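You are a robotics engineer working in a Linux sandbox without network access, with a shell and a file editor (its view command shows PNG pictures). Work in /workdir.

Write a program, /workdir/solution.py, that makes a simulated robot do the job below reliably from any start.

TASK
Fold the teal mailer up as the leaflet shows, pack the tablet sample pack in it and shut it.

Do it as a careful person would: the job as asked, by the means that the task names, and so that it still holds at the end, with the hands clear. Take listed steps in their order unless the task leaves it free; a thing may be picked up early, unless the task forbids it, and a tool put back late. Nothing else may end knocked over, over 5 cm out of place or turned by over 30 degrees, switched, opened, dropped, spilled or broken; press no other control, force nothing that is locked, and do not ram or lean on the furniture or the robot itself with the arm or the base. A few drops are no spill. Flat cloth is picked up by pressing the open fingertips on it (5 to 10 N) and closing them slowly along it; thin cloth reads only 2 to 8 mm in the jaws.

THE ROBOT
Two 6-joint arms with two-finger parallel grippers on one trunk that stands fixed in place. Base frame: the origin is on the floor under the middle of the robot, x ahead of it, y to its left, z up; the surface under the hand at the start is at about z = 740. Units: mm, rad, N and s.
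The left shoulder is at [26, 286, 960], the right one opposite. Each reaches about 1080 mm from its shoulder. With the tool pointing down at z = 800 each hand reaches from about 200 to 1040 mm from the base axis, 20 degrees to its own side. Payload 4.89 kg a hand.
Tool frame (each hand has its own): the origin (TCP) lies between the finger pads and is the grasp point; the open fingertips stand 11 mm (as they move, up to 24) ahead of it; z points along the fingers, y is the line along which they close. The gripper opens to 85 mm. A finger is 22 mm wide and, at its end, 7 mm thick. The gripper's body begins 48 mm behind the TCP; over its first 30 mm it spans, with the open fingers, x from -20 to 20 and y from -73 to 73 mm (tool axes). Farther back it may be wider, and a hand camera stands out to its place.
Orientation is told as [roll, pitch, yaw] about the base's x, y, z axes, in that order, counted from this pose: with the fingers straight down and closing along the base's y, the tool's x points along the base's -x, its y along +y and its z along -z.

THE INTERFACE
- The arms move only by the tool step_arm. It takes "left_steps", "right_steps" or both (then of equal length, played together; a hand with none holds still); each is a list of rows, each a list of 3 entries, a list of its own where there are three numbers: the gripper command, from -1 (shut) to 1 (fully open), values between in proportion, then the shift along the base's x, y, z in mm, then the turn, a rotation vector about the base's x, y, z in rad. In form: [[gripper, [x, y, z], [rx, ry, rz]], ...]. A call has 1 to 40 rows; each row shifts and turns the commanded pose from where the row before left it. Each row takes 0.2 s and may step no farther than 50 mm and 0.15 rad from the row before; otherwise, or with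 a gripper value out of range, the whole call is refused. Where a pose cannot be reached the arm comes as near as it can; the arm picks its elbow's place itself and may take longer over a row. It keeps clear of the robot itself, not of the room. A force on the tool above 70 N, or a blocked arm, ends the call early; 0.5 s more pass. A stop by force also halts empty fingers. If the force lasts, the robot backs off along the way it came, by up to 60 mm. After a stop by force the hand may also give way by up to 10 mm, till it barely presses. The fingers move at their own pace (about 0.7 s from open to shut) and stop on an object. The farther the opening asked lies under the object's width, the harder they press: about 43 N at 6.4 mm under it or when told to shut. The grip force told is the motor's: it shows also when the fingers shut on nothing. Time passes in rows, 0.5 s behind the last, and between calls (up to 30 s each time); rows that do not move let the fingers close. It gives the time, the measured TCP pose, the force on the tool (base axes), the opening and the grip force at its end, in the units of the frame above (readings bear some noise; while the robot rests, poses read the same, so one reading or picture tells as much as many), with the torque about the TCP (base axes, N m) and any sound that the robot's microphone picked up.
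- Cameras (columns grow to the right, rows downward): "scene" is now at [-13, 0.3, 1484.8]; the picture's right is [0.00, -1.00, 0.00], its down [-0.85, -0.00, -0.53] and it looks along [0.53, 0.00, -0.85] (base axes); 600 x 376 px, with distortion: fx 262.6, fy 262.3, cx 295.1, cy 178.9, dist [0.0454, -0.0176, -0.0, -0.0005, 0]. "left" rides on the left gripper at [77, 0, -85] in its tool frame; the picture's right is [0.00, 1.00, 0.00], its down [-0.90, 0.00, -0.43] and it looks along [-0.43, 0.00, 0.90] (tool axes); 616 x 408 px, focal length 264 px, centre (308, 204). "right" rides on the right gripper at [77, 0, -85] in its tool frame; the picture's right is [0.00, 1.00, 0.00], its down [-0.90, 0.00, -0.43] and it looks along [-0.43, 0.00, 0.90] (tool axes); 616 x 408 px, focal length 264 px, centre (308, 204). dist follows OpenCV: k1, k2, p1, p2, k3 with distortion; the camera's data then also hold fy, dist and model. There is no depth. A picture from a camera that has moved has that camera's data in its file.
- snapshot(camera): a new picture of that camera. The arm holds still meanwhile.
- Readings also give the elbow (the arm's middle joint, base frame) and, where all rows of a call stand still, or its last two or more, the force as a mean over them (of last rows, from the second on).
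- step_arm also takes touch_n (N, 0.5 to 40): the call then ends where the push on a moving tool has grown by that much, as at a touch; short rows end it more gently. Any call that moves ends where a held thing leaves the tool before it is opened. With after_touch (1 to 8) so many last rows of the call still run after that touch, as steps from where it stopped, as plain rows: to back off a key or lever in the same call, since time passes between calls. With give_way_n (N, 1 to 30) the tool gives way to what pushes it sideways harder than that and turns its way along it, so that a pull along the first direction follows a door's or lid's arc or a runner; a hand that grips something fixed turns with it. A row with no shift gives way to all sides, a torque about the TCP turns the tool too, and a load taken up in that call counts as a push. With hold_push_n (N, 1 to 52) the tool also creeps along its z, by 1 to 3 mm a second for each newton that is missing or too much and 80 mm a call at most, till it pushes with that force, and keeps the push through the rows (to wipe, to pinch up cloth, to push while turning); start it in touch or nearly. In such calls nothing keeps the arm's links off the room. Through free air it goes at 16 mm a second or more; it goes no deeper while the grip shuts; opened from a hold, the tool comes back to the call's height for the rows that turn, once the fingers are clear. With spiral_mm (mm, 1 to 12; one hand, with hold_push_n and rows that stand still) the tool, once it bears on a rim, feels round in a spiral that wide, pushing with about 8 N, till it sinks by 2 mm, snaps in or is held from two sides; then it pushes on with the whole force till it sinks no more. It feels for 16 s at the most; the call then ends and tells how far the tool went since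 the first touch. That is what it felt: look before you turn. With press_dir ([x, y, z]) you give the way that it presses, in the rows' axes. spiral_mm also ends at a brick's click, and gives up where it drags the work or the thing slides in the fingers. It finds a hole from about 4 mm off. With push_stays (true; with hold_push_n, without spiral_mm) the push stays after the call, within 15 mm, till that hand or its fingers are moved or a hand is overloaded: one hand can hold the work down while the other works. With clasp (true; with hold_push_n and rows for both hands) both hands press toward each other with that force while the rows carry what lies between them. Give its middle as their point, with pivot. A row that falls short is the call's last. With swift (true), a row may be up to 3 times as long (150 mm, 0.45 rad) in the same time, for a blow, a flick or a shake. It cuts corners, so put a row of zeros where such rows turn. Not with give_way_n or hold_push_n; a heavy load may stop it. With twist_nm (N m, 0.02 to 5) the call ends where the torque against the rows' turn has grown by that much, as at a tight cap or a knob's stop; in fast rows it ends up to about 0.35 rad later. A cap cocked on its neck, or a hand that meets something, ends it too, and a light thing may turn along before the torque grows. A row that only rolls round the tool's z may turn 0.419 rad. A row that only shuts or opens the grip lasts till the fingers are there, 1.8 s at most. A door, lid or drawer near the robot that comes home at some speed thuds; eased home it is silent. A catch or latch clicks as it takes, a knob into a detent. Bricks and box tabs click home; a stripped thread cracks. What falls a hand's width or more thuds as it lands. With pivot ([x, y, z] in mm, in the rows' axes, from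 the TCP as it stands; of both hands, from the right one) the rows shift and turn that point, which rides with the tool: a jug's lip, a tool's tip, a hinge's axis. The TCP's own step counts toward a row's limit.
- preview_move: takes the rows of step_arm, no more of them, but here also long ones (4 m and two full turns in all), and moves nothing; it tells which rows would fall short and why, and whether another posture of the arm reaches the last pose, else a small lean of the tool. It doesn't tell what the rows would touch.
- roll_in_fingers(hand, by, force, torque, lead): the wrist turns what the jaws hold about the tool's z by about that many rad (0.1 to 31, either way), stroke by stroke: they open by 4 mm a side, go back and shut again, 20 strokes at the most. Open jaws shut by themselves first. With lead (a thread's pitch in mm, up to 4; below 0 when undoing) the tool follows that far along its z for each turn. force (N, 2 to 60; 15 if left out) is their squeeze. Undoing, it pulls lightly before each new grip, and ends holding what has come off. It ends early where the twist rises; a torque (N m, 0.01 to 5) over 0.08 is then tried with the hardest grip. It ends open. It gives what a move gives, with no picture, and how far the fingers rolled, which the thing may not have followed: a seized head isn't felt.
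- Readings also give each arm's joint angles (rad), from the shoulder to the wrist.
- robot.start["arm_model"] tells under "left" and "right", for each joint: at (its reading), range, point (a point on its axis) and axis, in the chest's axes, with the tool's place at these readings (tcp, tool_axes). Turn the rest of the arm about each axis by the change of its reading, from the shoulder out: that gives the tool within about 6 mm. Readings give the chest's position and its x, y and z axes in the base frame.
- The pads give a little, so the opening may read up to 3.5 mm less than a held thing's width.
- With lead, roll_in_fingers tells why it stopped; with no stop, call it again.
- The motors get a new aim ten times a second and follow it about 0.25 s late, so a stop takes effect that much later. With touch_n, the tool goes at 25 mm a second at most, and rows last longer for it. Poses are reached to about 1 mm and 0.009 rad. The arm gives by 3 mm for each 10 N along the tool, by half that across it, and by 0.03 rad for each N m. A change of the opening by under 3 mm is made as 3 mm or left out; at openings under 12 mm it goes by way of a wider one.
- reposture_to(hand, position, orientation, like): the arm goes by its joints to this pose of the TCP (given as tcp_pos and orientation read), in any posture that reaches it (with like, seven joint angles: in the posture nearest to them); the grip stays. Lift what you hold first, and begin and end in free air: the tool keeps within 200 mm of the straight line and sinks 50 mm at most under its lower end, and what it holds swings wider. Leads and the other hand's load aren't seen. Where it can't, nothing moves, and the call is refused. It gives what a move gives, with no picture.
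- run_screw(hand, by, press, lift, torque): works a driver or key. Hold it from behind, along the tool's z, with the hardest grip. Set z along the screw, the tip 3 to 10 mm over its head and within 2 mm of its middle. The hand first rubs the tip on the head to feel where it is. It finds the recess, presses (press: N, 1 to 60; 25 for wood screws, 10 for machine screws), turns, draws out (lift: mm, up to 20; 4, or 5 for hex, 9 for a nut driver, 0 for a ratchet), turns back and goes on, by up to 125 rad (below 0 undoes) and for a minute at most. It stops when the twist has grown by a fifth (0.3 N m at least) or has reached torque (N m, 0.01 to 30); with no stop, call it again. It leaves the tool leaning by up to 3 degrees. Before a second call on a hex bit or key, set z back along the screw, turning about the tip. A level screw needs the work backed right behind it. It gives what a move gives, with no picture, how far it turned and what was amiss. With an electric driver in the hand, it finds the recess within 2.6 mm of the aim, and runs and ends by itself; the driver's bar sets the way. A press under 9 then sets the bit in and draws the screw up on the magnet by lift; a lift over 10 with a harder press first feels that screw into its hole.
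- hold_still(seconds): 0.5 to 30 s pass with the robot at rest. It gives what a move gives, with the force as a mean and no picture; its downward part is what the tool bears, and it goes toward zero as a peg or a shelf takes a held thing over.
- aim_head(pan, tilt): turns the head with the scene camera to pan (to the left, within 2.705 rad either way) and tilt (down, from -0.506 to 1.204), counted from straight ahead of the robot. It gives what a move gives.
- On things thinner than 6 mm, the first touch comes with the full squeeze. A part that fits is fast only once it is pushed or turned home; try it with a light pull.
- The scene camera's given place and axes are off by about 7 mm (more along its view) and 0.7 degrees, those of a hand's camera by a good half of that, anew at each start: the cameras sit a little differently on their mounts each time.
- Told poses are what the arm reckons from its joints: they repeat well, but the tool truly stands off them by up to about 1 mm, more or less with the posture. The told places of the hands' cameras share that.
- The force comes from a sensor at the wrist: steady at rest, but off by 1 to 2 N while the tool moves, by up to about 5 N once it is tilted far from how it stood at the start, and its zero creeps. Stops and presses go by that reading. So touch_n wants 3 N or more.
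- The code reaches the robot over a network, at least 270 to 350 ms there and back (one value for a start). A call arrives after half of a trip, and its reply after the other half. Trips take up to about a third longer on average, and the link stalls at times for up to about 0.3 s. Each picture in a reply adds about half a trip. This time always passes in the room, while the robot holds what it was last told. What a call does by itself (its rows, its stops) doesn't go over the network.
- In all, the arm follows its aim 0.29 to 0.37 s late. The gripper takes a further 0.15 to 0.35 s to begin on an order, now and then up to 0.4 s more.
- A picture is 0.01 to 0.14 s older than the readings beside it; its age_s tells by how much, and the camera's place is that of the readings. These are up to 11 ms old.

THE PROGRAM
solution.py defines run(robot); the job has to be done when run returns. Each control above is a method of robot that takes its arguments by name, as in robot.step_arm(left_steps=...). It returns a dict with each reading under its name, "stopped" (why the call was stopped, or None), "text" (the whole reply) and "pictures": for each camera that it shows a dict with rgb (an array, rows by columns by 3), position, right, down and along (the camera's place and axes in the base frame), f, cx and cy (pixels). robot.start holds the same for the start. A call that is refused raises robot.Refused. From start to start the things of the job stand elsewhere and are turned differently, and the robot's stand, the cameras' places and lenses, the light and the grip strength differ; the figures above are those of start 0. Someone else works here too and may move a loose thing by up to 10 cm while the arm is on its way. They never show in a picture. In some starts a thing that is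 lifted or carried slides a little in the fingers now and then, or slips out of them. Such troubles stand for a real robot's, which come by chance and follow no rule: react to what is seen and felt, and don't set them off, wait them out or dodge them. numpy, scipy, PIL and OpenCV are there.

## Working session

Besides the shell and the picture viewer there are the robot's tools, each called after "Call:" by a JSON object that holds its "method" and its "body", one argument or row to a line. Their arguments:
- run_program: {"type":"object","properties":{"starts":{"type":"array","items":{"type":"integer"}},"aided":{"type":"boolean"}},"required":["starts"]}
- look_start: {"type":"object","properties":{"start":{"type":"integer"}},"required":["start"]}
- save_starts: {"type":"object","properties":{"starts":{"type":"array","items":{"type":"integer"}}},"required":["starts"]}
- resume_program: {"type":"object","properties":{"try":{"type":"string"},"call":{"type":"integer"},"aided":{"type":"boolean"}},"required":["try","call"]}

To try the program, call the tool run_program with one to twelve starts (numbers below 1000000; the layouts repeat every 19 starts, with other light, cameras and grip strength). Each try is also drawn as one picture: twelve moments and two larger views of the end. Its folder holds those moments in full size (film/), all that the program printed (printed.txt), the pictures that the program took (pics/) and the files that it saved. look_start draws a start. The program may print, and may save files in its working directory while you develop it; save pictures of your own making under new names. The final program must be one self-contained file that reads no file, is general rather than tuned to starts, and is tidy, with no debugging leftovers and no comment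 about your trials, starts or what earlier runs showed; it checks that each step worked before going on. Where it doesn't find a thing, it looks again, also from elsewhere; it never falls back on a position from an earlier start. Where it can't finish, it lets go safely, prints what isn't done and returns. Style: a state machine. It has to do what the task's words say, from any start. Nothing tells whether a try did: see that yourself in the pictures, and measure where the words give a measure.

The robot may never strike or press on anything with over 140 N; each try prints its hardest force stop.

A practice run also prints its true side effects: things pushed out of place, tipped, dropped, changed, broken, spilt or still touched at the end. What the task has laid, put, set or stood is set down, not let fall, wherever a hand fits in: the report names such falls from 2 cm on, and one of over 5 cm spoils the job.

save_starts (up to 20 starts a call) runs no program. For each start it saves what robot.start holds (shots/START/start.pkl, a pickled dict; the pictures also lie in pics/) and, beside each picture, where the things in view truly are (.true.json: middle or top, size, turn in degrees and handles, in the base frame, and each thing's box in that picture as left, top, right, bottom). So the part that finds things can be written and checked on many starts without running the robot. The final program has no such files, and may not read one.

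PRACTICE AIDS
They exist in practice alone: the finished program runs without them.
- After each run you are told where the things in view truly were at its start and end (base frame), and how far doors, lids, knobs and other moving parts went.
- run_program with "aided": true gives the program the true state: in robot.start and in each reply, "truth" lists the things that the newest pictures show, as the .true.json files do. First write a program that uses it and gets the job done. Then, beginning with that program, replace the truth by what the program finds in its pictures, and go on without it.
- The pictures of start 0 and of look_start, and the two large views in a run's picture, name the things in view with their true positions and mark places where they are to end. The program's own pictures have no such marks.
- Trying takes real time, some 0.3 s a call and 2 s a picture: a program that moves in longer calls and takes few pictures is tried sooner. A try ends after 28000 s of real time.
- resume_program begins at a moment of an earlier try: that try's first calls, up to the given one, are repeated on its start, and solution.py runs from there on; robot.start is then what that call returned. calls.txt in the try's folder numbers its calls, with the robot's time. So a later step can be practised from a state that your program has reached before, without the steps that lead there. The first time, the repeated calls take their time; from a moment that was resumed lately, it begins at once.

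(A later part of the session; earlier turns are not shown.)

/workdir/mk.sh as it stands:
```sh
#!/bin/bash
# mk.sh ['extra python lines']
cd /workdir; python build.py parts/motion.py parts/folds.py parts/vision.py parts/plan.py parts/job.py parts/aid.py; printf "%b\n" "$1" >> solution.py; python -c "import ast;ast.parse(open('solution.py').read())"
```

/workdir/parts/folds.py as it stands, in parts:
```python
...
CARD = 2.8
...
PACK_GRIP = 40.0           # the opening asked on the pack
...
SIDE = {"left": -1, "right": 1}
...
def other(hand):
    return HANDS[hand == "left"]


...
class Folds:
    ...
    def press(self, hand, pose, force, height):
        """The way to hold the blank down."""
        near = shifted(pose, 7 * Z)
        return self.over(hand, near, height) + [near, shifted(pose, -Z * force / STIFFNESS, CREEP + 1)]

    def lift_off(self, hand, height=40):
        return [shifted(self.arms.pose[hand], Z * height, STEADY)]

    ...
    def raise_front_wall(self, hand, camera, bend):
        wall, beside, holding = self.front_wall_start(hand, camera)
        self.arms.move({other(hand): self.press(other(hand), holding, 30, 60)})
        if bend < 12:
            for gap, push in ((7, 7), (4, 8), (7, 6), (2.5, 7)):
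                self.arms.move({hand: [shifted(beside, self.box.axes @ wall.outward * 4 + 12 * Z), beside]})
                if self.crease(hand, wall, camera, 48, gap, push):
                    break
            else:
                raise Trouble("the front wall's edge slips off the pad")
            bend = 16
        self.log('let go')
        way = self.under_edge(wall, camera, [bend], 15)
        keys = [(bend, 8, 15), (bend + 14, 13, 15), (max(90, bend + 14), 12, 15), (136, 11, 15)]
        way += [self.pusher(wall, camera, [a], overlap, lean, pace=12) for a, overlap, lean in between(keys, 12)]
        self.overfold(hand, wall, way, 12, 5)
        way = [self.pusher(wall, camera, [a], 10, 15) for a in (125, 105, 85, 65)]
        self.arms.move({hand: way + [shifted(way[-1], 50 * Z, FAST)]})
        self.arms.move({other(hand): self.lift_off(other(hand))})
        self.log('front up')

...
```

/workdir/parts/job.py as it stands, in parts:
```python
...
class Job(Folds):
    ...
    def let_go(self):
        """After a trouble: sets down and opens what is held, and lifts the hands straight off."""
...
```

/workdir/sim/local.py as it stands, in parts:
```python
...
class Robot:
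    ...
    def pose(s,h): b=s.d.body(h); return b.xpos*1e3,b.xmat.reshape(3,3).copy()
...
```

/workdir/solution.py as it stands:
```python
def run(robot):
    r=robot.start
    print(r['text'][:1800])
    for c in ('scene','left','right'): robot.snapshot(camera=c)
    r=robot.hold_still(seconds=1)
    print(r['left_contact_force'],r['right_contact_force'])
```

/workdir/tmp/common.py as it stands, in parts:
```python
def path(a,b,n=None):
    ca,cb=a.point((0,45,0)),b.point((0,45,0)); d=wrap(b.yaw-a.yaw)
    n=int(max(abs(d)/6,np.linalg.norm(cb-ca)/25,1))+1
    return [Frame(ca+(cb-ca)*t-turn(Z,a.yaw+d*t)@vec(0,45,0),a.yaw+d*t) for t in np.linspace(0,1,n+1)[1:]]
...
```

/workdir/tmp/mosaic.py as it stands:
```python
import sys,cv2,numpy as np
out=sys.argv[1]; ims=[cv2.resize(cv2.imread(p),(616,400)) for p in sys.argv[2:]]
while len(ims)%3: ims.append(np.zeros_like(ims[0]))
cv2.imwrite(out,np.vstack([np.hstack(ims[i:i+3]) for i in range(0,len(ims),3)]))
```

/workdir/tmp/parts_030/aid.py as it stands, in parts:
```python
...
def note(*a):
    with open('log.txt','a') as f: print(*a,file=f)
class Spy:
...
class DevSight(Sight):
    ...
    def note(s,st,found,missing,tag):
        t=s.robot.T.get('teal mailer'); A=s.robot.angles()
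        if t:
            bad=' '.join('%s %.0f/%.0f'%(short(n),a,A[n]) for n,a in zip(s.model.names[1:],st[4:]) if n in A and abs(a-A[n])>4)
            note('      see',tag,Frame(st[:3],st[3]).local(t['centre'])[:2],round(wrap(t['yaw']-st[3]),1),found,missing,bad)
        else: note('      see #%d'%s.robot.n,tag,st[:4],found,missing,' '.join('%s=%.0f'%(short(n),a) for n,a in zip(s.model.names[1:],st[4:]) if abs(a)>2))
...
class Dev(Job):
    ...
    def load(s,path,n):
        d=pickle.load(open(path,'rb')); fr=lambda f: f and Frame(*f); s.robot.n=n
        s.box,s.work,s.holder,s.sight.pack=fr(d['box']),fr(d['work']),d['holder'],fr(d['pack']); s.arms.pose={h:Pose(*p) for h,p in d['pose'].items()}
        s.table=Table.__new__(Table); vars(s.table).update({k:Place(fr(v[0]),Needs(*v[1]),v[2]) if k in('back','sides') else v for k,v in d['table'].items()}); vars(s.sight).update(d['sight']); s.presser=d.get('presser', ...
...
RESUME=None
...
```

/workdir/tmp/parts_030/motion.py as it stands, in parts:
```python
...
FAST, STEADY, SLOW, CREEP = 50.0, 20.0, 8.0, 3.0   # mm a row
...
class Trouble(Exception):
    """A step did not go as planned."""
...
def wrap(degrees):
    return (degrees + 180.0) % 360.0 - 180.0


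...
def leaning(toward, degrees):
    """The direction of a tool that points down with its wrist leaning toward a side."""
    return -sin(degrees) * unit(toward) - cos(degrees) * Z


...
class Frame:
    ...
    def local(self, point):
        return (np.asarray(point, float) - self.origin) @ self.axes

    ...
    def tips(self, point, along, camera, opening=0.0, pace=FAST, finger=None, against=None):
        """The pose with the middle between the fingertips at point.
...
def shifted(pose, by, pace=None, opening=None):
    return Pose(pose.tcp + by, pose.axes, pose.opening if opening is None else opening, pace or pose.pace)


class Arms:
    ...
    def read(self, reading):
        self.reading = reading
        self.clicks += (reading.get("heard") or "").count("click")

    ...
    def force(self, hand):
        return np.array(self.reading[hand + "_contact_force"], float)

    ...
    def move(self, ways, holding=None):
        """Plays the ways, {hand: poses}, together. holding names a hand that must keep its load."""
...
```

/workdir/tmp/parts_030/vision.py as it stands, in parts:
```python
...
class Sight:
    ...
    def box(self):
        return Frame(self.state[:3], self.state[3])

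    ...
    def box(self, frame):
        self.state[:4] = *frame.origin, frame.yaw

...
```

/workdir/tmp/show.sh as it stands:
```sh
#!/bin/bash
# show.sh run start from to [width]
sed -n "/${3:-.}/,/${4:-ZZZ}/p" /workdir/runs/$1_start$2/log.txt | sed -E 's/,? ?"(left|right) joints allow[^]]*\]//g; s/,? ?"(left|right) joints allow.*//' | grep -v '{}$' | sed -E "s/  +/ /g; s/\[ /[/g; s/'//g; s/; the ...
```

Call:
{"method": "resume_program", "body": {
  "try": "040_start3008",
  "call": 41
}}

```text
start 3008: the program ran to its end; ended at 87 s after 4 calls; force stops 1, the hardest at 70 N; side effects: post is still touched; picture: runs/043_start3008/film.png
truly, at the start (base frame, mm): teal mailer middle [515.0, -219.0, 741.0], turned -126.0 degrees; tablet sample pack middle [580.0, 125.0, 754.0], turned -137.0 degrees; teal mailer inside top [518.0, -221.0, 743.0], turned -126.0 degrees; teal mailer right lid wing middle [591.0, -400.0, 741.0], turned to 0.0 degrees (shut 90.0, open 0.0); teal mailer right back ear middle [514.0, -360.0, 741.0], turned to 0.0 degrees (shut 90.0, open 0.0); teal mailer left inner wall middle [621.0, -71.0, 741.0], turned to 0.0 degrees (shut 90.0, open 0.0); teal mailer lid middle [649.0, -316.0, 741.0], turned to -0.0 degrees (shut 90.0, open 0.0); teal mailer back wall middle [583.0, -268.0, 741.0], turned to -0.0 degrees (shut 90.0, open 0.0); teal mailer right outer wall middle [444.0, -317.0, 741.0], turned to -0.0 degrees (shut 90.0, open 0.0); teal mailer right wall top middle [426.0, -342.0, 741.0], turned to 0.0 degrees (shut 90.0, open 0.0); teal mailer right inner wall middle [408.0, -367.0, 741.0], turned to 0.0 degrees (shut 90.0, open 0.0); teal mailer tuck flap middle [713.0, -363.0, 741.0],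 turned to -0.0 degrees (shut 90.0, open 0.0); teal mailer left wall top middle [604.0, -96.0, 741.0], turned to 0.0 degrees (shut 90.0, open 0.0); yellow plug middle [470.0, -544.0, 747.0], turned 0.0 degrees; teal mailer left front ear middle [515.0, -78.0, 741.0], turned to -0.0 degrees (shut 90.0, open 0.0); mailer leaflet middle [830.0, -128.0, 873.0], turned -76.0 degrees
truly, at the end (base frame, mm): teal mailer middle [518.0, -221.0, 741.0], turned -126.0 degrees; tablet sample pack middle [640.0, 142.0, 754.0], turned -89.0 degrees; teal mailer inside top [521.0, -223.0, 743.0], turned -126.0 degrees; teal mailer front wall middle [450.0, -171.0, 742.0], turned to 0.3 degrees (shut 90.0, open 0.0); teal mailer back wall middle [586.0, -270.0, 742.0], turned to 0.0 degrees (shut 90.0, open 0.0); teal mailer left front ear middle [518.0, -79.0, 742.0], turned to 0.0 degrees (shut 90.0, open 0.0); teal mailer left outer wall middle [589.0, -123.0, 742.0], turned to 0.5 degrees (shut 90.0, open 0.0); teal mailer left back ear middle [652.0, -176.0, 742.0], turned to 0.0 degrees (shut 90.0, open 0.0); teal mailer left wall top middle [607.0, -98.0, 742.0], turned to -0.0 degrees (shut 90.0, open 0.0); teal mailer right front ear middle [383.0, -265.0, 742.0], turned to 0.0 degrees (shut 90.0, open 0.0); teal mailer lid middle [652.0, -318.0, 742.0], turned to -0.0 degrees (shut 90.0, open 0.0); teal mailer right outer wall middle [447.0, -319.0, 741.0], turned to 0.0 degrees (shut 90.0, open 0.0); teal mailer right back ear middle [517.0, -362.0, 742.0], turned to 0.0 degrees (shut 90.0, open 0.0); teal mailer left inner wall middle [625.0, -73.0, 742.0], turned to -0.0 degrees (shut 90.0, open 0.0); teal mailer right wall top middle [428.0, -344.0, 742.0], turned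 to -0.0 degrees (shut 90.0, open 0.0); teal mailer right lid wing middle [593.0, -402.0, 742.0], turned to 0.0 degrees (shut 90.0, open 0.0)
truly, parts that move: teal mailer right lid wing turns from 90 (shut) to 0 (open) degrees: 0 at the start, 0 to 0 on the way, 0 at the end; teal mailer right back ear turns from 90 (shut) to 0 (open) degrees: 0 at the start, 0 to 0 on the way, 0 at the end; teal mailer left inner wall turns from 90 (shut) to 0 (open) degrees: 0 at the start, 0 to 0 on the way, -0 at the end; teal mailer lid turns from 90 (shut) to 0 (open) degrees: -0 at the start, -0 to -0 on the way, -0 at the end; teal mailer back wall turns from 90 (shut) to 0 (open) degrees: -0 at the start, -0 to -0 on the way, 0 at the end; teal mailer right outer wall turns from 90 (shut) to 0 (open) degrees: -0 at the start, -0 to -0 on the way, 0 at the end; teal mailer right wall top turns from 90 (shut) to 0 (open) degrees: 0 at the start, 0 to 0 on the way, -0 at the end; teal mailer right inner wall turns from 90 (shut) to 0 (open) degrees: 0 at the start, 0 to 0 on the way, 0 at the end
t: 83.2
left_tcp_pos: [458.3, -143.2, 764.5]
left_orientation: [0.086, 0.002, -2.204]
left_contact_force: [0.4, 0.8, 2.5]
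left_ft_torque: [-0.04, 0.03, -0.01]
left_gripper_width: 40.0
left_grip_force: 0.1
left_joint angles: [0.764, 0.73, 0.0, 1.637, 2.45, 1.583, -1.442]
left_elbow: [259.0, 219.1, 1276.9]
right_tcp_pos: [551.4, -217.0, 768.7]
right_orientation: [-0.002, -0.616, 2.508]
right_contact_force: [0.2, -0.9, 5.2]
right_ft_torque: [-0.11, -0.07, -0.05]
right_gripper_width: 0.0
right_grip_force: 25.4
right_joint angles: [-0.024, 0.625, 0.0, 1.773, 1.873, 1.23, -2.623]
right_elbow: [309.0, -419.1, 1304.8]
left joints allow a turn about the tool's z of: [1.571, -4.363]
chest position: [-0.2, 0.1, 960.0]
chest axes: [[1.0, 0.0, 0.0002], [0.0, 1.0, -0.0002], [-0.0002, 0.0002, 1.0]]
head pan, tilt: [-0.148, 0.942]
stops so far: 1, the hardest at 70 N
stopped in row 6 (right hand): the force on the tool passed its limit at 70 N (the readings are from after the stop); the commanded pose is now the measured one
[0.5, 0.9, 1.7] [-0.1, -0.3, 4.9]
```

```bash
cd /workdir; for d in runs/02[5-9]_* runs/03[0-3]_*; do [ -f $d/log.txt ] && (echo -n "$(basename $d) "; grep -E ' (table|edge|creased) ' $d/log.txt | sed -E 's/ +/ /g' | awk '{printf "%s %s %s %s| ", $2,$3,$5,$NF}'; echo); done | cut -c1-220 | tail -70
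```

```text
025_start0 
026_start0 
028_start0 table l[-8,-6,36] r[-1,-2,8] 0| edge l[-8,-6,35] r[1,-3,4] 0| creased l[-8,-6,36] r[0,0,0] 0| table l[-7,-5,35] r[-3,-2,11] 0| edge l[-7,-5,35] r[2,-5,1] 0| creased l[-6,0,32] r[1,-15,8] F=42| 
028_start1 table l[0,-1,10] r[5,1,40] 0| edge l[0,-8,0] r[5,1,40] 0| creased l[-1,-12,6] r[5,2,40] F=45| 
028_start10 table l[-7,-5,33] r[1,0,4] 0| edge l[-7,-5,34] r[1,-3,0] 0| creased l[-5,-1,32] r[0,-13,6] F=42| 
028_start12 table l[-6,3,28] r[-3,-1,7] 0| edge l[-6,3,28] r[0,-4,4] 0| creased l[-6,3,28] r[0,0,0] 0| table l[-5,2,28] r[-1,-1,9] 0| edge l[-5,3,28] r[-1,-8,1] 0| creased l[-4,7,28] r[1,-15,7] F=44| 
028_start4 table l[-2,5,35] r[-4,-5,15] 0| edge l[-2,5,35] r[0,-6,4] 0| creased l[-2,5,35] r[-1,-15,8] F=44| 
028_start9 table l[-8,-8,39] r[-2,-4,12] 0| edge l[-8,-8,39] r[0,-2,3] 0| creased l[-7,-6,38] r[0,-11,2] F=41| 
029_start1 table l[0,-1,9] r[5,1,37] 0| edge l[-2,-10,2] r[6,1,37] 0| creased l[0,-17,10] r[4,6,36] F=45| 
029_start10 table l[-5,-6,30] r[1,-1,9] 0| edge l[-5,-6,30] r[-1,-4,0] 0| creased l[-3,0,27] r[0,-12,4] F=40| 
029_start12 table l[-6,2,29] r[-3,-1,7] 0| edge l[-7,2,29] r[0,-8,0] 0| creased l[-5,7,28] r[-2,-16,9] F=44| 
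029_start3 table l[-8,-5,27] r[-2,-3,4] 0| edge l[-8,-4,27] r[0,-25,4] 0| creased l[-7,-5,28] r[0,0,0] 0| table l[-7,-4,27] r[-2,-3,6] 0| edge l[-7,-4,27] r[0,-26,6] 0| creased l[-7,-5,28] r[0,0,-1] 0| table l[-6,-4,27] 
029_start4 table l[-1,4,27] r[-1,-1,8] 0| edge l[-1,5,27] r[0,-9,0] 0| creased l[-1,7,27] r[-1,-14,7] F=46| 
029_start9 table l[-8,-8,34] r[1,0,8] 0| edge l[-7,-8,34] r[-1,-3,0] 0| creased l[-6,-4,33] r[2,-12,4] F=42| 
030_start11 table l[-7,-4,33] r[1,-1,11] 0| edge l[-7,-4,33] r[-1,-4,1] 0| creased l[-4,1,31] r[1,-14,7] F=42| 
030_start13 table l[-1,0,6] r[7,-5,41] 0| edge l[-1,-2,3] r[6,-5,41] 0| creased l[-1,0,-1] r[6,-5,41] 0| table l[0,0,6] r[6,-5,41] 0| edge l[0,-7,0] r[6,-4,41] 0| creased l[-2,-16,9] r[5,2,39] F=42| 
030_start14 table l[-6,-2,28] r[0,-2,10] 0| edge l[-6,-2,28] r[0,-5,2] 0| creased l[-6,1,28] r[1,-15,7] F=43| 
030_start15 table l[1,-1,9] r[2,-1,34] 0| edge l[-2,-8,0] r[3,-1,34] 0| creased l[1,-15,8] r[2,0,34] F=44| 
030_start17 table l[2,-2,10] r[2,4,33] 0| edge l[0,-10,1] r[2,5,34] 0| creased l[2,-18,10] r[0,8,34] F=44| 
030_start2 table l[2,1,4] r[7,1,40] 0| edge l[0,-6,0] r[8,1,40] 0| creased l[-1,-14,7] r[7,4,40] F=44| 
030_start3 table l[-8,-6,28] r[-1,-2,10] 0| edge l[-8,-6,28] r[0,-6,4] 0| creased l[-3,1,26] r[1,-14,6] F=40| 
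030_start4 table l[0,4,26] r[-1,-1,7] 0| edge l[-1,5,27] r[-3,-11,1] 0| creased l[0,8,28] r[-4,-16,9] F=45| 
030_start5 table l[0,0,6] r[0,2,32] 0| edge l[-1,-6,0] r[1,2,33] 0| creased l[2,-13,7] r[0,2,33] F=46| 
030_start6 table l[0,-1,6] r[5,-7,41] 0| edge l[0,-4,1] r[4,-7,41] 0| creased l[-3,-14,6] r[3,-2,39] F=42| 
030_start7 table l[-1,0,6] r[3,-7,39] 0| edge l[1,-3,0] r[3,-7,39] 0| creased l[0,-12,5] r[2,-3,38] F=42| 
030_start8 table l[1,-1,7] r[3,0,35] 0| edge l[-1,-8,0] r[3,1,36] 0| creased l[2,-15,8] r[2,2,35] F=45| 
031_start10 
031_start3 
031_start7 
032_start7 
033_start10 
033_start3 
033_start7 
```

```bash
cd /workdir; for d in runs/029_* runs/030_*; do [ -f $d/log.txt ] && (echo -n "$(basename $d) "; sed -n '/=back_crease/,/=ears right/p' $d/log.txt | grep -E ' (under|raised|hold|over|held) ' | sed -E 's/ +/ /g' | awk '{printf "%s %s %s| ", $2,$3,$5}'; echo); done | cut -c1-220 | tail -70; tmp/show.sh 029 3 '=front_wall' '=park' 150 | head -30
```

```text
029_start1 under l[-3,-3,33] r[3,0,0]| raised l[-3,-3,32] r[2,2,2]| hold l[2,-3,36] r[1,0,1]| over l[2,-3,36] r[5,7,29]| held l[2,-2,36] r[1,1,12]| 166.6 {'stopped': in| 
029_start10 under l[-4,-4,29] r[1,1,0]| raised l[-4,-3,29] r[2,2,0]| hold l[-2,-3,30] r[0,0,0]| over l[-2,-3,30] r[3,8,28]| held l[-2,-3,30] r[1,1,12]| 190.1 {'stopped': in| 
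029_start12 under l[-3,-4,32] r[0,-1,-1]| raised l[-3,-4,32] r[1,-1,0]| under l[-4,-4,31] r[1,-1,-1]| raised l[-4,-4,32] r[2,0,0]| hold l[-1,-3,36] r[0,0,-1]| over l[-1,-2,35] r[4,7,26]| held l[-1,-2,35] r[1,2,11]| 185.2
029_start3 under l[-3,0,0] r[-8,-7,43]| raised l[-4,1,1] r[-7,-6,42]| hold l[0,-2,1] r[-11,-5,38]| over l[-7,13,26] r[-7,-4,36]| held l[-2,3,11] r[-8,-4,36]| 280.5 {'stopped': in| 
029_start4 under l[-5,-2,32] r[1,2,1]| raised l[-5,-2,32] r[1,3,2]| hold l[-1,-2,32] r[1,-1,0]| over l[-1,-2,32] r[1,6,31]| held l[-1,-2,32] r[1,1,12]| 163.2 {'stopped': in| 
029_start9 under l[-4,-2,27] r[1,0,-1]| raised l[-4,-1,27] r[2,2,0]| hold l[-2,-2,31] r[1,-1,0]| over l[-2,-2,31] r[5,8,30]| held l[-2,-2,31] r[2,0,12]| 165.3 {'stopped': in| 
030_start11 under l[-3,-5,34] r[0,-1,-1]| raised l[-3,-5,34] r[-2,-1,-2]| under l[-3,-4,34] r[-1,-1,-2]| raised l[-3,-4,34] r[-1,-1,-2]| hold l[4,-3,39] r[0,0,2]| over l[3,-3,39] r[3,8,27]| held l[4,-3,39] r[0,2,12]| 208
030_start13 under l[-5,-3,33] r[0,-1,-1]| raised l[-4,-3,33] r[1,0,-1]| hold l[-2,-3,38] r[1,0,0]| over l[-1,-3,39] r[3,8,28]| held l[-1,-3,39] r[1,2,12]| 178.5 {'stopped': in| 
030_start14 under l[1,-4,37] r[-1,3,-2]| raised l[1,-3,36] r[-1,5,-3]| hold l[2,-4,42] r[0,1,1]| over l[2,-4,41] r[4,9,30]| held l[2,-4,42] r[1,3,12]| 160.5 {'stopped': in| 
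030_start15 under l[-5,-4,30] r[-3,1,0]| raised l[-6,-4,31] r[-4,3,0]| hold l[-3,-3,33] r[0,0,0]| over l[-2,-3,33] r[2,7,28]| held l[-2,-3,33] r[0,1,11]| 180.1 {'stopped': in| 
030_start17 under l[-5,-1,34] r[4,0,0]| raised l[-4,-1,34] r[3,3,2]| hold l[-2,-2,39] r[0,0,-2]| over l[-2,-3,39] r[4,9,30]| held l[-2,-3,39] r[2,2,12]| 178.9 {'stopped': in| 
030_start2 under l[-2,-3,28] r[3,0,0]| raised l[-2,-2,28] r[3,1,1]| hold l[-1,-2,35] r[1,0,-1]| over l[0,-3,35] r[4,7,29]| held l[0,-3,35] r[2,1,11]| 169.0 {'stopped': in| 
030_start3 under l[-3,-1,1] r[-7,-8,35]| raised l[-5,2,1] r[-7,-7,35]| hold l[0,-2,1] r[-6,-5,32]| over l[-8,11,24] r[-5,-4,31]| held l[-3,3,12] r[-5,-5,32]| 185.3 {'stopped': in| 
030_start4 under l[-6,-1,32] r[1,2,0]| raised l[-5,0,31] r[2,4,1]| hold l[-1,-1,34] r[1,-2,0]| over l[0,-2,34] r[2,8,31]| held l[-1,-2,34] r[0,2,12]| 160.5 {'stopped': in| 
030_start5 under l[-1,-4,27] r[0,1,2]| raised l[-2,-4,28] r[2,3,2]| hold l[-1,-1,33] r[-1,0,0]| over l[-1,-1,32] r[5,6,30]| held l[-1,-1,32] r[1,0,12]| 172.4 {'stopped': in| 
030_start6 under l[-3,-4,30] r[-1,-1,0]| raised l[-3,-3,30] r[1,1,2]| hold l[2,-4,32] r[0,1,0]| over l[-1,-4,30] r[2,9,30]| held l[-2,-4,31] r[-1,3,11]| 172.7 {'stopped': in| 
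030_start7 under l[-3,-4,25] r[0,3,0]| raised l[-3,-3,25] r[2,4,2]| hold l[-1,-3,28] r[0,-1,0]| over l[-1,-3,28] r[4,10,28]| held l[-1,-3,28] r[2,3,11]| 236.1 {'stopped': in| 
030_start8 under l[-3,-3,30] r[0,0,-1]| raised l[-3,-3,30] r[0,1,-1]| hold l[3,-3,32] r[0,1,0]| over l[3,-3,32] r[4,6,28]| held l[3,-3,32] r[0,2,11]| 171.8 {'stopped': in| 
 38.9 =front_wall #23 l[-1,-1,0] w0 r[0,0,-1] w0 [-1 0 1] 0 0 
 see 1 [0.3 0.8] -0.0 374 46 
 54.6 table l[-8,-5,27] w0 r[-2,-3,4] w40 [0 1 1] 0 0 
 57.3 edge l[-8,-4,27] w0 r[0,-25,4] w43 [0 1 1] 0 0 
 57.3 -1.4 4.4 l[-8,-4,27] w0 r[0,-25,4] w43 [0 1 1] 0 0 
 61.1 creased l[-7,-5,28] w0 r[0,0,0] w40 [0 1 1] 0 0 
 66.3 table l[-7,-4,27] w0 r[-2,-3,6] w40 [0 1 1] 0 0 
 69.0 edge l[-7,-4,27] w0 r[0,-26,6] w44 [0 1 1] 0 0 
 69.0 -1.4 4.5 l[-7,-4,27] w0 r[0,-26,6] w44 [0 1 1] 0 0 
 72.0 creased l[-7,-5,28] w0 r[0,0,-1] w40 [0 1 1] 0 0 
 77.3 table l[-6,-4,27] w0 r[-1,-3,7] w40 [0 1 1] 0 0 
 80.0 edge l[-6,-4,27] w0 r[1,-26,6] w44 [1 0 1] 0 0 
 80.0 -1.4 4.5 l[-6,-4,27] w0 r[1,-26,6] w44 [1 0 1] 0 0 
 83.1 creased l[-6,-5,27] w0 r[0,-1,0] w40 [2 1 1] 0 0 
 88.4 table l[-6,-4,27] w0 r[-3,-3,8] w40 [2 1 1] 0 0 
 91.1 edge l[-5,-3,26] w0 r[0,-26,8] w44 [2 1 1] 0 0 
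 91.1 -1.7 4.3 l[-5,-3,26] w0 r[0,-26,8] w44 [2 1 1] 0 0 
 94.0 creased l[-6,-5,27] w0 r[-1,0,0] w40 [2 1 1] 0 0 
 95.9 TROUBLE the front walls edge slips off the pad l[-6,-4,27] w0 r[-1,0,0] w40 [2 1 1] 0 0 
 see 1 [-1.2 -0.9] -0.3 671 9 
107.7 =front_wall #55 l[-1,-1,1] w0 r[0,-1,-1] w0 [-1 -1 2] 0 0 
 see 2 [-0.6 0.5] -0.2 371 56 
125.7 table l[-7,-5,29] w0 r[-1,-4,13] w41 [0 1 1] 0 0 
127.7 edge l[-7,-5,29] w0 r[0,-24,11] w43 [0 1 1] 0 0 
127.7 -0.1 4.4 l[-7,-5,29] w0 r[0,-24,11] w43 [0 1 1] 0 0 
130.6 creased l[-7,-5,30] w0 r[0,-1,0] w40 [0 1 1] 0 0 
135.9 table l[-6,-5,29] w0 r[-1,-4,13] w41 [0 1 1] 0 0 
138.0 edge l[-6,-4,29] w0 r[-1,-22,11] w43 [0 1 1] 0 0 
138.0 -0.1 4.4 l[-6,-4,29] w0 r[-1,-22,11] w43 [0 1 1] 0 0 
140.9 creased l[-7,-5,30] w0 r[0,0,0] w40 [0 1 1] 0 0 
```

```bash
cd /workdir; grep -H -E "left the tool|not between" runs/0[23]*/printed.txt runs/04*/printed.txt | cut -c1-170; echo; tmp/show.sh 041 3008 '=park_pack' '=front_wall' 200
```

```text
runs/028_start12/printed.txt:Step 'pack': stopped in row 6 (left hand): the held thing left the tool; the commanded pose is now the measured one.
runs/028_start12/printed.txt:Step 'pack': stopped in row 13 (left hand): the held thing left the tool; the commanded pose is now the measured one.
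runs/030_start11/printed.txt:Step 'pack': the pack is not between the fingers.
runs/030_start11/printed.txt:Step 'pack': stopped in row 7 (left hand): the held thing left the tool; the commanded pose is now the measured one.
runs/033_start7/printed.txt:Step 'park_pack': stopped in row 7 (left hand): the held thing left the tool; the commanded pose is now the measured one.
runs/034_start1007/printed.txt:Step 'pack': the pack is not between the fingers.
runs/034_start1017/printed.txt:Step 'park_pack': stopped in row 2 (left hand): the held thing left the tool; the commanded pose is now the measured one.
runs/040_start3008/printed.txt:Step 'park_pack': stopped in row 6 (left hand): the held thing left the tool; the commanded pose is now the measured one.
runs/041_start3008/printed.txt:Step 'park_pack': the pack is not between the fingers.

 12.0 =park_pack #10 l[0,0,-1] w0 r[0,-1,0] w0 [1 1 1] 0 0 
 pack True 1.79 [0.1 0.5 14. ] -2.0
 12.0 margin -65 25 [640. 140. 740.] l[0,0,-1] w0 r[0,-1,0] w0 [1 1 1] 0 0 
 pack True 1.79 [-0.5 0.3 14. ] 0.5
 29.9 picked l[0,1,2] w42 r[0,0,0] w0 [1 1 1] 0 0 
 29.9 TROUBLE the pack is not between the fingers l[0,1,2] w42 r[0,0,0] w0 [1 1 1] 0 0 
 see 1 [0.5 0.6] 0.1 683 14 
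 40.7 =park_pack #21 l[0,0,-1] w0 r[0,-1,0] w0 [0 1 1] 0 0 
 pack True 1.68 [-2.1 1.8 14. ] -1.0
 40.7 margin -95 25 [640. 130. 740.] l[0,0,-1] w0 r[0,-1,0] w0 [0 1 1] 0 0 
 pack True 1.8 [0.7 0.8 14. ] 1.0
 52.4 picked l[0,0,-1] w52 r[0,-1,0] w0 [0 1 1] 0 0 
 see 1 [0.6 0.4] 0.1 683 14 
 61.2 =park_pack #31 l[0,0,-1] w0 r[0,-1,1] w0 [1 0 1] 0 0 
 pack True 1.74 [-1.6 2.1 14. ] 0.5
 61.2 margin 21 25 [640. 135. 740.] l[0,0,-1] w0 r[0,-1,1] w0 [1 0 1] 0 0 
 61.2 =front_wall #31 l[0,0,-1] w0 r[0,-1,1] w0 [1 0 1] 0 0 
107.4 =park_pack #49 l[0,0,-1] w0 r[0,-1,0] w0 [1 0 2] 0 0 F=83 Lfe=-5 Rfe=-5
 pack True 1.72 [-0.1 2.4 14. ] 3.0
107.4 margin 20 25 [645. 135. 740.] l[0,0,-1] w0 r[0,-1,0] w0 [1 0 2] 0 0 F=83 Lfe=-5 Rfe=-5
107.4 =turn_blank #49 l[0,0,-1] w0 r[0,-1,0] w0 [1 0 2] 0 0 F=83 Lfe=-5 Rfe=-5
```

```bash
cd /workdir; cat tmp/sub.py; cp -r parts tmp/parts_040; python - <<'E'
import sys; sys.path.insert(0,'tmp')
p='parts/folds.py'; s=open(p).read()
a='''    def lift_off(self, hand, height=40):'''
s=s.replace(a,'''    def ease(self, hand, force):
        """Takes back what a hand presses down with beyond a force."""
        excess = self.arms.force(hand)[2] - force
        if excess > 3:
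            self.arms.move({hand: [shifted(self.arms.pose[hand], Z * excess / 3.3, CREEP)]})

'''+a)
a='''        self.arms.move({other(hand): self.press(other(hand), holding, 30, 60)})
'''
assert a in s
s=s.replace(a,a+'''        self.ease(other(hand), 31)
''')
open(p,'w').write(s)
E
grep -H '=pack' runs/030_*/log.txt | cut -c1-70; ls runs/030_start8
```

```text
def sub(path,*pairs):
    s=open(path).read()
    for a,b in pairs:
        assert s.count(a)==1,(path,a,s.count(a)); s=s.replace(a,b)
    open(path,'w').write(s)
def between(path,a,b,new):
    s=open(path).read(); i=s.index(a); j=s.index(b,i) if b else len(s); open(path,'w').write(s[:i]+new+s[j:])
runs/030_start11/log.txt:423.3 =pack #181 l[0,-1,17] w3 r[-1,0,0] w0 [
runs/030_start11/log.txt:468.0 =pack #203 l[1,0,-1] w0 r[-1,0,1] w0 [1
runs/030_start11/log.txt:505.2 =pack #224 l[1,0,-1] w0 r[0,0,0] w0 [ 1
runs/030_start11/log.txt:544.3 =pack #240 l[1,0,-1] w0 r[-1,-1,0] w0 [
runs/030_start13/log.txt:387.0 =pack #169 l[-4,1,20] w3 r[0,-1,0] w0 [
runs/030_start13/log.txt:429.9 =pack #186 l[1,0,-1] w0 r[-1,-1,-1] w0 
runs/030_start14/log.txt:355.2 =pack #163 l[0,0,16] w3 r[-1,2,-1] w0 [
runs/030_start14/log.txt:398.4 =pack #183 l[4,-1,0] w0 r[-1,1,-1] w0 [
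runs/030_start15/log.txt:404.4 =pack #171 l[-1,-1,18] w3 r[-1,1,0] w0 
runs/030_start15/log.txt:447.6 =pack #188 l[-1,0,0] w0 r[-2,0,-1] w0 [
runs/030_start17/log.txt:389.4 =pack #171 l[-4,-2,19] w3 r[2,0,1] w0 [
runs/030_start17/log.txt:432.2 =pack #188 l[-1,-1,-1] w0 r[1,0,0] w0 [
runs/030_start2/log.txt:376.9 =pack #164 l[-5,-1,21] w3 r[1,-1,0] w0 [
runs/030_start2/log.txt:419.3 =pack #181 l[2,1,-1] w0 r[1,-1,0] w0 [0 
runs/030_start3/log.txt:385.1 =pack #181 l[-1,0,15] w3 r[0,-1,0] w0 [-
runs/030_start3/log.txt:426.0 =pack #198 l[0,-1,1] w0 r[0,-1,0] w0 [ 0
runs/030_start4/log.txt:363.2 =pack #163 l[-4,-2,19] w3 r[0,1,-1] w0 [
runs/030_start4/log.txt:406.9 =pack #180 l[-1,0,1] w0 r[1,0,0] w0 [ 0 
runs/030_start5/log.txt:369.6 =pack #170 l[-2,-1,17] w3 r[0,1,1] w0 [1
runs/030_start5/log.txt:411.9 =pack #187 l[3,0,0] w0 r[0,1,1] w0 [1 0 
runs/030_start6/log.txt:385.0 =pack #163 l[-4,-2,19] w3 r[0,-1,0] w0 [
runs/030_start6/log.txt:428.6 =pack #180 l[1,-1,1] w0 r[0,0,0] w0 [0 0
runs/030_start7/log.txt:436.8 =pack #209 l[-1,1,16] w3 r[-1,1,0] w0 [0
runs/030_start7/log.txt:478.7 =pack #226 l[0,0,1] w0 r[-1,1,0] w0 [1 0
runs/030_start8/log.txt:375.2 =pack #171 l[-2,-1,17] w3 r[-1,0,0] w0 [
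runs/030_start8/log.txt:417.4 =pack #188 l[0,0,0] w0 r[0,0,0] w0 [ 1 -
at0.pkl
at10.pkl
at100.pkl
at119.pkl
at129.pkl
at147.pkl
at171.pkl
at188.pkl
at20.pkl
at204.pkl
at221.pkl
at235.pkl
at246.pkl
at38.pkl
at50.pkl
at68.pkl
at81.pkl
calls.txt
film
film.png
log.txt
looks.pkl
pics
printed.txt
solution.py
texts.txt
```

```bash
cd /workdir; cat > tmp/drop.py <<'E'
class Drop(Dev):
    AT=None; GO_ON=False
    def put_pack_in(self, hand):
        if not Drop.AT: return super().put_pack_in(hand)
        def at(beside, back, height, pace, opening=PACK_GRIP):
            return self.box.tips((SIDE[hand] * beside, back, CARD + 14 + height), leaning(-Y, 4), SIDE[hand] * X, opening, pace)
        pose, out = self.arms.pose[hand], self.box.axes @ X * SIDE[hand]
        way = [shifted(pose, out * max(0.0, 215 - (pose.tcp - self.box.origin) @ out), 30)]
        b,k,h=Drop.AT.pop(0)
        way += [at(215, -10, 8, 30), at(170, -30, 8, STEADY), at(168, -30, 66, 30), at(b, k, h, 45)]
        self.arms.move({hand: way}, holding=hand)
        self.arms.move({hand:[at(b,k,h,45,58)]*3})
        self.let_go()
        t=self.robot.T.get('tablet sample pack'); note('DROPPED',t and (self.box.local(t['centre']),wrap(t['yaw']-self.box.yaw),t.get('tilt')),t)
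        if not Drop.GO_ON: raise KeyboardInterrupt
        raise Trouble('dropped')
Dev_=Dev
def run(robot):
    j=Drop(Spy(robot))
    try: j.run(*([j.load(*RESUME)] if RESUME else []))
    except KeyboardInterrupt: pass
    except Exception: note(traceback.format_exc()); raise
E
cat > tmp/mkdrop.sh <<'E'
#!/bin/bash
cd /workdir; ./mk.sh "Dev.LIMIT=850\nDevSight.HELP=False\nRESUME=('/workdir/runs/030_start8/at171.pkl',171)"; cat tmp/drop.py >> solution.py; printf "%b\n" "$1" >> solution.py
E
chmod +x tmp/mkdrop.sh; tmp/mkdrop.sh "Drop.AT=[(115,-30,66)]"
```

```text
(no output)
```

Call:
{"method": "resume_program", "body": {
  "try": "030_start8",
  "call": 171,
  "aided": true
}}

```text
start 8: the program ran to its end; ended at 419 s after 23 calls; force stops 0; side effects: tablet sample pack was let fall 3 cm into its place; picture: runs/044_start8/film.png
truly, at the start (base frame, mm): teal mailer middle [422.0, -116.0, 741.0], turned 151.0 degrees; tablet sample pack middle [385.0, 111.0, 754.0], turned 145.0 degrees; teal mailer inside top [420.0, -119.0, 743.0], turned 151.0 degrees; teal mailer left lid wing middle [430.0, -312.0, 741.0], turned to 0.0 degrees (shut 90.0, open 0.0); yellow plug middle [420.0, -544.0, 747.0], turned 0.0 degrees; teal mailer left back ear middle [482.0, -244.0, 741.0], turned to 0.0 degrees (shut 90.0, open 0.0); teal mailer left inner wall middle [582.0, -204.0, 741.0], turned to 0.0 degrees (shut 90.0, open 0.0); teal mailer left wall top middle [555.0, -189.0, 741.0], turned to 0.0 degrees (shut 90.0, open 0.0); red plug middle [380.0, -588.0, 747.0], turned 0.0 degrees; teal mailer left outer wall middle [528.0, -174.0, 741.0], turned to -0.0 degrees (shut 90.0, open 0.0); green plug middle [340.0, -544.0,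 747.0], turned 0.0 degrees; teal mailer front wall middle [463.0, -42.0, 741.0], turned to 0.0 degrees (shut 90.0, open 0.0); teal mailer lid middle [341.0, -261.0, 741.0], turned to -0.0 degrees (shut 90.0, open 0.0); teal mailer tuck flap middle [303.0, -330.0, 741.0], turned to -0.0 degrees (shut 90.0, open 0.0); teal mailer left front ear middle [563.0, -99.0, 741.0], turned to -0.0 degrees (shut 90.0, open 0.0); teal mailer back wall middle [381.0, -189.0, 741.0], turned to -0.0 degrees (shut 90.0, open 0.0)
truly, at the end (base frame, mm): teal mailer middle [472.0, -55.0, 741.0], turned -94.0 degrees; tablet sample pack middle [452.0, 67.0, 790.0], turned 86.0 degrees; teal mailer inside top [476.0, -55.0, 743.0], turned -94.0 degrees; teal mailer left lid wing middle [536.0, 43.0, 853.0], turned to 0.8 degrees (shut 90.0, open 0.0); teal mailer right lid wing middle [523.0, -161.0, 853.0], turned to 0.1 degrees (shut 90.0, open 0.0); teal mailer left wall top middle [478.0, 35.0, 796.0], turned to 92.7 degrees (shut 90.0, open 0.0); teal mailer right wall top middle [466.0, -145.0, 796.0], turned to 92.9 degrees (shut 90.0, open 0.0); teal mailer left outer wall middle [478.0, 38.0, 769.0], turned to 89.5 degrees (shut 90.0, open 0.0); teal mailer right outer wall middle [466.0, -148.0, 769.0], turned to 89.5 degrees (shut 90.0, open 0.0); teal mailer left inner wall middle [477.0, 31.0, 769.0], turned to 86.5 degrees (shut 90.0, open 0.0); teal mailer right inner wall middle [466.0, -141.0, 769.0], turned to 86.3 degrees (shut 90.0, open 0.0); teal mailer left back ear middle [509.0, 33.0, 768.0], turned to 89.5 degrees (shut 90.0, open 0.0); teal mailer right back ear middle [498.0, -147.0, 768.0], turned to 89.5 degrees (shut 90.0, open 0.0); teal mailer tuck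 flap middle [530.0, -59.0, 930.0], turned to 0.8 degrees (shut 90.0, open 0.0); teal mailer lid middle [530.0, -59.0, 851.0], turned to -0.3 degrees (shut 90.0, open 0.0); teal mailer front wall middle [415.0, -52.0, 769.0], turned to 89.8 degrees (shut 90.0, open 0.0)
truly, parts that move: teal mailer left lid wing turns from 90 (shut) to 0 (open) degrees: 0 at the start, 0 to 1 on the way, 0.8 at the end; teal mailer left back ear turns from 90 (shut) to 0 (open) degrees: 0 at the start, -53 to 150.9 on the way, 89.5 at the end; teal mailer left inner wall turns from 90 (shut) to 0 (open) degrees: 0 at the start, 0 to 100.7 on the way, 86.5 at the end; teal mailer left wall top turns from 90 (shut) to 0 (open) degrees: 0 at the start, -0.5 to 98.5 on the way, 92.7 at the end; teal mailer left outer wall turns from 90 (shut) to 0 (open) degrees: -0 at the start, -0 to 90.5 on the way, 89.5 at the end; teal mailer front wall turns from 90 (shut) to 0 (open) degrees: 0 at the start, 0 to 143.2 on the way, 89.8 at the end; teal mailer lid turns from 90 (shut) to 0 (open) degrees: -0 at the start, -0.3 to 11.1 on the way, -0.3 at the end; teal mailer tuck flap turns from 90 (shut) to 0 (open) degrees: -0 at the start, -0 to 1 on the way, 0.8 at the end
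```

```bash
cd /workdir; tmp/mkdrop.sh "Drop.AT=[(75,-30,66)]"
```

```text
(no output)
```

Call:
{"method": "resume_program", "body": {
  "try": "030_start8",
  "call": 171,
  "aided": true
}}

```text
start 8: the program ran to its end; ended at 419 s after 23 calls; force stops 0; side effects: none; picture: runs/045_start8/film.png
truly, at the start (base frame, mm): teal mailer middle [422.0, -116.0, 741.0], turned 151.0 degrees; tablet sample pack middle [385.0, 111.0, 754.0], turned 145.0 degrees; teal mailer inside top [420.0, -119.0, 743.0], turned 151.0 degrees; teal mailer left lid wing middle [430.0, -312.0, 741.0], turned to 0.0 degrees (shut 90.0, open 0.0); yellow plug middle [420.0, -544.0, 747.0], turned 0.0 degrees; teal mailer left back ear middle [482.0, -244.0, 741.0], turned to 0.0 degrees (shut 90.0, open 0.0); teal mailer left inner wall middle [582.0, -204.0, 741.0], turned to 0.0 degrees (shut 90.0, open 0.0); teal mailer left wall top middle [555.0, -189.0, 741.0], turned to 0.0 degrees (shut 90.0, open 0.0); red plug middle [380.0, -588.0, 747.0], turned 0.0 degrees; teal mailer left outer wall middle [528.0, -174.0, 741.0], turned to -0.0 degrees (shut 90.0, open 0.0); green plug middle [340.0, -544.0, 747.0], turned 0.0 degrees; teal mailer front wall middle [463.0, -42.0, 741.0], turned to 0.0 degrees (shut 90.0, open 0.0); teal mailer lid middle [341.0, -261.0, 741.0], turned to -0.0 degrees (shut 90.0, open 0.0); teal mailer tuck flap middle [303.0, -330.0, 741.0], turned to -0.0 degrees (shut 90.0, open 0.0); teal mailer left front ear middle [563.0, -99.0, 741.0], turned to -0.0 degrees (shut 90.0, open 0.0); teal mailer back wall middle [381.0, -189.0, 741.0], turned to -0.0 degrees (shut 90.0, open 0.0)
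truly, at the end (base frame, mm): teal mailer middle [472.0, -55.0, 741.0], turned -94.0 degrees; tablet sample pack middle [448.0, 22.0, 812.0], turned 85.0 degrees; teal mailer inside top [476.0, -55.0, 743.0], turned -94.0 degrees; teal mailer left lid wing middle [536.0, 44.0, 853.0], turned to 0.8 degrees (shut 90.0, open 0.0); teal mailer right lid wing middle [523.0, -160.0, 853.0], turned to 0.1 degrees (shut 90.0, open 0.0); teal mailer left wall top middle [478.0, 35.0, 796.0], turned to 92.8 degrees (shut 90.0, open 0.0); teal mailer right wall top middle [466.0, -145.0, 796.0], turned to 92.9 degrees (shut 90.0, open 0.0); teal mailer left outer wall middle [478.0, 39.0, 769.0], turned to 89.5 degrees (shut 90.0, open 0.0); teal mailer right outer wall middle [466.0, -148.0, 769.0], turned to 89.5 degrees (shut 90.0, open 0.0); teal mailer left inner wall middle [477.0, 32.0, 769.0], turned to 86.5 degrees (shut 90.0, open 0.0); teal mailer right inner wall middle [466.0, -141.0, 769.0], turned to 86.3 degrees (shut 90.0, open 0.0); teal mailer left back ear middle [509.0, 33.0, 768.0], turned to 89.5 degrees (shut 90.0, open 0.0); teal mailer right back ear middle [498.0, -147.0, 768.0], turned to 89.5 degrees (shut 90.0, open 0.0); teal mailer tuck flap middle [530.0, -58.0, 930.0], turned to 0.8 degrees (shut 90.0, open 0.0); teal mailer lid middle [530.0, -58.0, 851.0], turned to -0.3 degrees (shut 90.0, open 0.0); teal mailer front wall middle [415.0, -51.0, 769.0], turned to 89.9 degrees (shut 90.0, open 0.0)
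truly, parts that move: teal mailer left lid wing turns from 90 (shut) to 0 (open) degrees: 0 at the start, 0 to 0.8 on the way, 0.8 at the end; teal mailer left back ear turns from 90 (shut) to 0 (open) degrees: 0 at the start, 0 to 89.5 on the way, 89.5 at the end; teal mailer left inner wall turns from 90 (shut) to 0 (open) degrees: 0 at the start, 0 to 86.5 on the way, 86.5 at the end; teal mailer left wall top turns from 90 (shut) to 0 (open) degrees: 0 at the start, 0 to 92.8 on the way, 92.8 at the end; teal mailer left outer wall turns from 90 (shut) to 0 (open) degrees: -0 at the start, -0 to 89.5 on the way, 89.5 at the end; teal mailer front wall turns from 90 (shut) to 0 (open) degrees: 0 at the start, 0 to 89.9 on the way, 89.9 at the end; teal mailer lid turns from 90 (shut) to 0 (open) degrees: -0 at the start, -0.3 to -0 on the way, -0.3 at the end; teal mailer tuck flap turns from 90 (shut) to 0 (open) degrees: -0 at the start, -0 to 0.9 on the way, 0.8 at the end
```

```bash
cd /workdir; tmp/mkdrop.sh "Drop.AT=[(15,-30,66)]"
```

```text
(no output)
```

Call:
{"method": "resume_program", "body": {
  "try": "030_start8",
  "call": 171,
  "aided": true
}}

```text
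start 8: the program ran to its end; ended at 420 s after 23 calls; force stops 0; side effects: post sample was dropped, not set down; tablet sample pack was let fall 7 cm into its place; picture: runs/046_start8/film.png
truly, at the start (base frame, mm): teal mailer middle [422.0, -116.0, 741.0], turned 151.0 degrees; tablet sample pack middle [385.0, 111.0, 754.0], turned 145.0 degrees; teal mailer inside top [420.0, -119.0, 743.0], turned 151.0 degrees; teal mailer left lid wing middle [430.0, -312.0, 741.0], turned to 0.0 degrees (shut 90.0, open 0.0); yellow plug middle [420.0, -544.0, 747.0], turned 0.0 degrees; teal mailer left back ear middle [482.0, -244.0, 741.0], turned to 0.0 degrees (shut 90.0, open 0.0); teal mailer left inner wall middle [582.0, -204.0, 741.0], turned to 0.0 degrees (shut 90.0, open 0.0); teal mailer left wall top middle [555.0, -189.0, 741.0], turned to 0.0 degrees (shut 90.0, open 0.0); red plug middle [380.0, -588.0, 747.0], turned 0.0 degrees; teal mailer left outer wall middle [528.0, -174.0, 741.0], turned to -0.0 degrees (shut 90.0, open 0.0); green plug middle [340.0, -544.0, 747.0], turned 0.0 degrees; teal mailer front wall middle [463.0, -42.0, 741.0], turned to 0.0 degrees (shut 90.0, open 0.0); teal mailer lid middle [341.0, -261.0, 741.0], turned to -0.0 degrees (shut 90.0, open 0.0); teal mailer tuck flap middle [303.0, -330.0, 741.0], turned to -0.0 degrees (shut 90.0, open 0.0); teal mailer left front ear middle [563.0, -99.0, 741.0], turned to -0.0 degrees (shut 90.0, open 0.0); teal mailer back wall middle [381.0, -189.0, 741.0], turned to -0.0 degrees (shut 90.0, open 0.0)
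truly, at the end (base frame, mm): teal mailer middle [472.0, -54.0, 741.0], turned -94.0 degrees; tablet sample pack middle [446.0, -38.0, 757.0], turned 87.0 degrees; teal mailer inside top [476.0, -55.0, 743.0], turned -94.0 degrees; teal mailer left lid wing middle [536.0, 44.0, 853.0], turned to 0.8 degrees (shut 90.0, open 0.0); teal mailer right lid wing middle [523.0, -160.0, 853.0], turned to 0.1 degrees (shut 90.0, open 0.0); teal mailer left wall top middle [478.0, 36.0, 796.0], turned to 92.8 degrees (shut 90.0, open 0.0); teal mailer right wall top middle [466.0, -144.0, 796.0], turned to 93.0 degrees (shut 90.0, open 0.0); teal mailer left outer wall middle [478.0, 39.0, 769.0], turned to 89.5 degrees (shut 90.0, open 0.0); teal mailer right outer wall middle [466.0, -148.0, 769.0], turned to 89.5 degrees (shut 90.0, open 0.0); teal mailer left inner wall middle [478.0, 32.0, 769.0], turned to 86.5 degrees (shut 90.0, open 0.0); teal mailer right inner wall middle [467.0, -141.0, 769.0], turned to 86.3 degrees (shut 90.0, open 0.0); teal mailer left back ear middle [510.0, 34.0, 768.0], turned to 89.5 degrees (shut 90.0, open 0.0); teal mailer right back ear middle [498.0, -146.0, 768.0], turned to 89.5 degrees (shut 90.0, open 0.0); teal mailer tuck flap middle [531.0, -58.0, 930.0], turned to 0.8 degrees (shut 90.0, open 0.0); teal mailer lid middle [530.0, -58.0, 851.0], turned to -0.3 degrees (shut 90.0, open 0.0); teal mailer front wall middle [416.0, -51.0, 769.0], turned to 89.9 degrees (shut 90.0, open 0.0)
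truly, parts that move: teal mailer left lid wing turns from 90 (shut) to 0 (open) degrees: 0 at the start, 0 to 0.8 on the way, 0.8 at the end; teal mailer left back ear turns from 90 (shut) to 0 (open) degrees: 0 at the start, 0 to 89.5 on the way, 89.5 at the end; teal mailer left inner wall turns from 90 (shut) to 0 (open) degrees: 0 at the start, 0 to 86.5 on the way, 86.5 at the end; teal mailer left wall top turns from 90 (shut) to 0 (open) degrees: 0 at the start, 0 to 92.8 on the way, 92.8 at the end; teal mailer left outer wall turns from 90 (shut) to 0 (open) degrees: -0 at the start, -0 to 89.5 on the way, 89.5 at the end; teal mailer front wall turns from 90 (shut) to 0 (open) degrees: 0 at the start, 0 to 89.9 on the way, 89.9 at the end; teal mailer lid turns from 90 (shut) to 0 (open) degrees: -0 at the start, -0.3 to -0 on the way, -0.3 at the end; teal mailer tuck flap turns from 90 (shut) to 0 (open) degrees: -0 at the start, -0 to 0.9 on the way, 0.8 at the end
```

```bash
cd /workdir; grep -H DROPPED runs/04[4-9]*/log.txt | cut -c1-420; ls runs/044_start8/pics | tail -8
```

```text
runs/044_start8/log.txt:DROPPED (array([-120.1,  -29.4,   50. ]), np.float64(179.99985438125816), 47) {'name': 'tablet sample pack', 'centre': [452.0, 67.0, 790.0], 'size': [110.0, 52.0, 28.0], 'yaw': 86.0, 'tilt': 47, 'foot_top_z': [740.0, 839.0]}
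runs/045_start8/log.txt:DROPPED (array([-74.7, -30.2,  72. ]), np.float64(178.94993096345837), 1) {'name': 'tablet sample pack', 'centre': [448.0, 22.0, 812.0], 'size': [110.0, 52.0, 28.0], 'yaw': 85.0, 'tilt': 1, 'foot_top_z': [796.0, 827.0]}
runs/046_start8/log.txt:DROPPED (array([-14. , -28.3,  17. ]), np.float64(-178.97572103607087), 0) {'name': 'tablet sample pack', 'centre': [446.0, -38.0, 757.0], 'size': [110.0, 52.0, 28.0], 'yaw': 87.0, 'tilt': 0, 'foot_top_z': [743.0, 771.0]}
221_left.json
221_left.png
229_scene.json
229_scene.png
230_left.json
230_left.png
231_right.json
231_right.png
```

```bash
cd /workdir; python tmp/mosaic.py tmp/a.png runs/044_start8/pics/{229_scene,230_left,231_right}.png runs/045_start8/pics/{229_scene,230_left,231_right}.png runs/046_start8/pics/{229_scene,230_left,231_right}.png; cat sim/looks.py | head -40
```

```text
import sys,pickle,time,json,glob; sys.path[:0]=['/workdir/parts','/workdir/sim']
from vdev import *
from PIL import Image
SH={'front':'F','back':'B','lid':'lid','tuck':'tuck'}
def short(n): return SH.get(n) or n[0].upper()+''.join(w[0] for w in n.split()[1:])
def records(run):
    out=[]
    with open('/workdir/runs/%s/looks.pkl'%run,'rb') as f:
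        while True:
            try: r=pickle.load(f); r['run']=run; out.append(r)
            except EOFError: return out
import functools
@functools.cache
def picmap(run):
    calls=[int(l.split()[0]) for l in open('/workdir/runs/%s/calls.txt'%run) if 'snapshot' in l]
    pics=sorted(p[:-4] for p in glob.glob('/workdir/runs/%s/pics/*.png'%run) if '/000_' not in p); assert len(calls)==len(pics),(len(calls),len(pics))
    return dict(zip(calls,pics))
def picture(run,cam,call):
    b=picmap(run)[call]; assert b.endswith(cam); d=json.load(open(b+'.json')); d['rgb']=np.array(Image.open(b+'.png').convert('RGB')); return d
def angles(r): T=r['truth']; return {n:T['teal mailer '+v]['now'] for n,v in TN.items() if 'now' in T.get('teal mailer '+v,{})}
def truth_state(r,fallback):
    s=fallback.copy(); m=r['truth'].get('teal mailer')
    if m: s[[0,1,3]]=*m['centre'][:2],m['yaw']
    for n,a in angles(r).items(): s[M.slot(n)]=a
    return s
def vws(r,mounts): return [View(c,picture(r['run'],c,n),mounts[CAMERAS.index(c)]) for c,n in r['shots']][ WARN:0@0.041] global loadsave.cpp:275 findDecoder imread_('runs/045_start8/pics/229_scene.png'): can't open/read file: check file path/integrity
Traceback (most recent call last):
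  File "/workdir/tmp/mosaic.py", line 2, in <module>
    out=sys.argv[1]; ims=[cv2.resize(cv2.imread(p),(616,400)) for p in sys.argv[2:]]
                          ~~~~~~~~~~^^^^^^^^^^^^^^^^^^^^^^^^^
cv2.error: OpenCV(4.12.0) /io/opencv/modules/imgproc/src/resize.cpp:4208: error: (-215:Assertion failed) !ssize.empty() in function 'resize'
```

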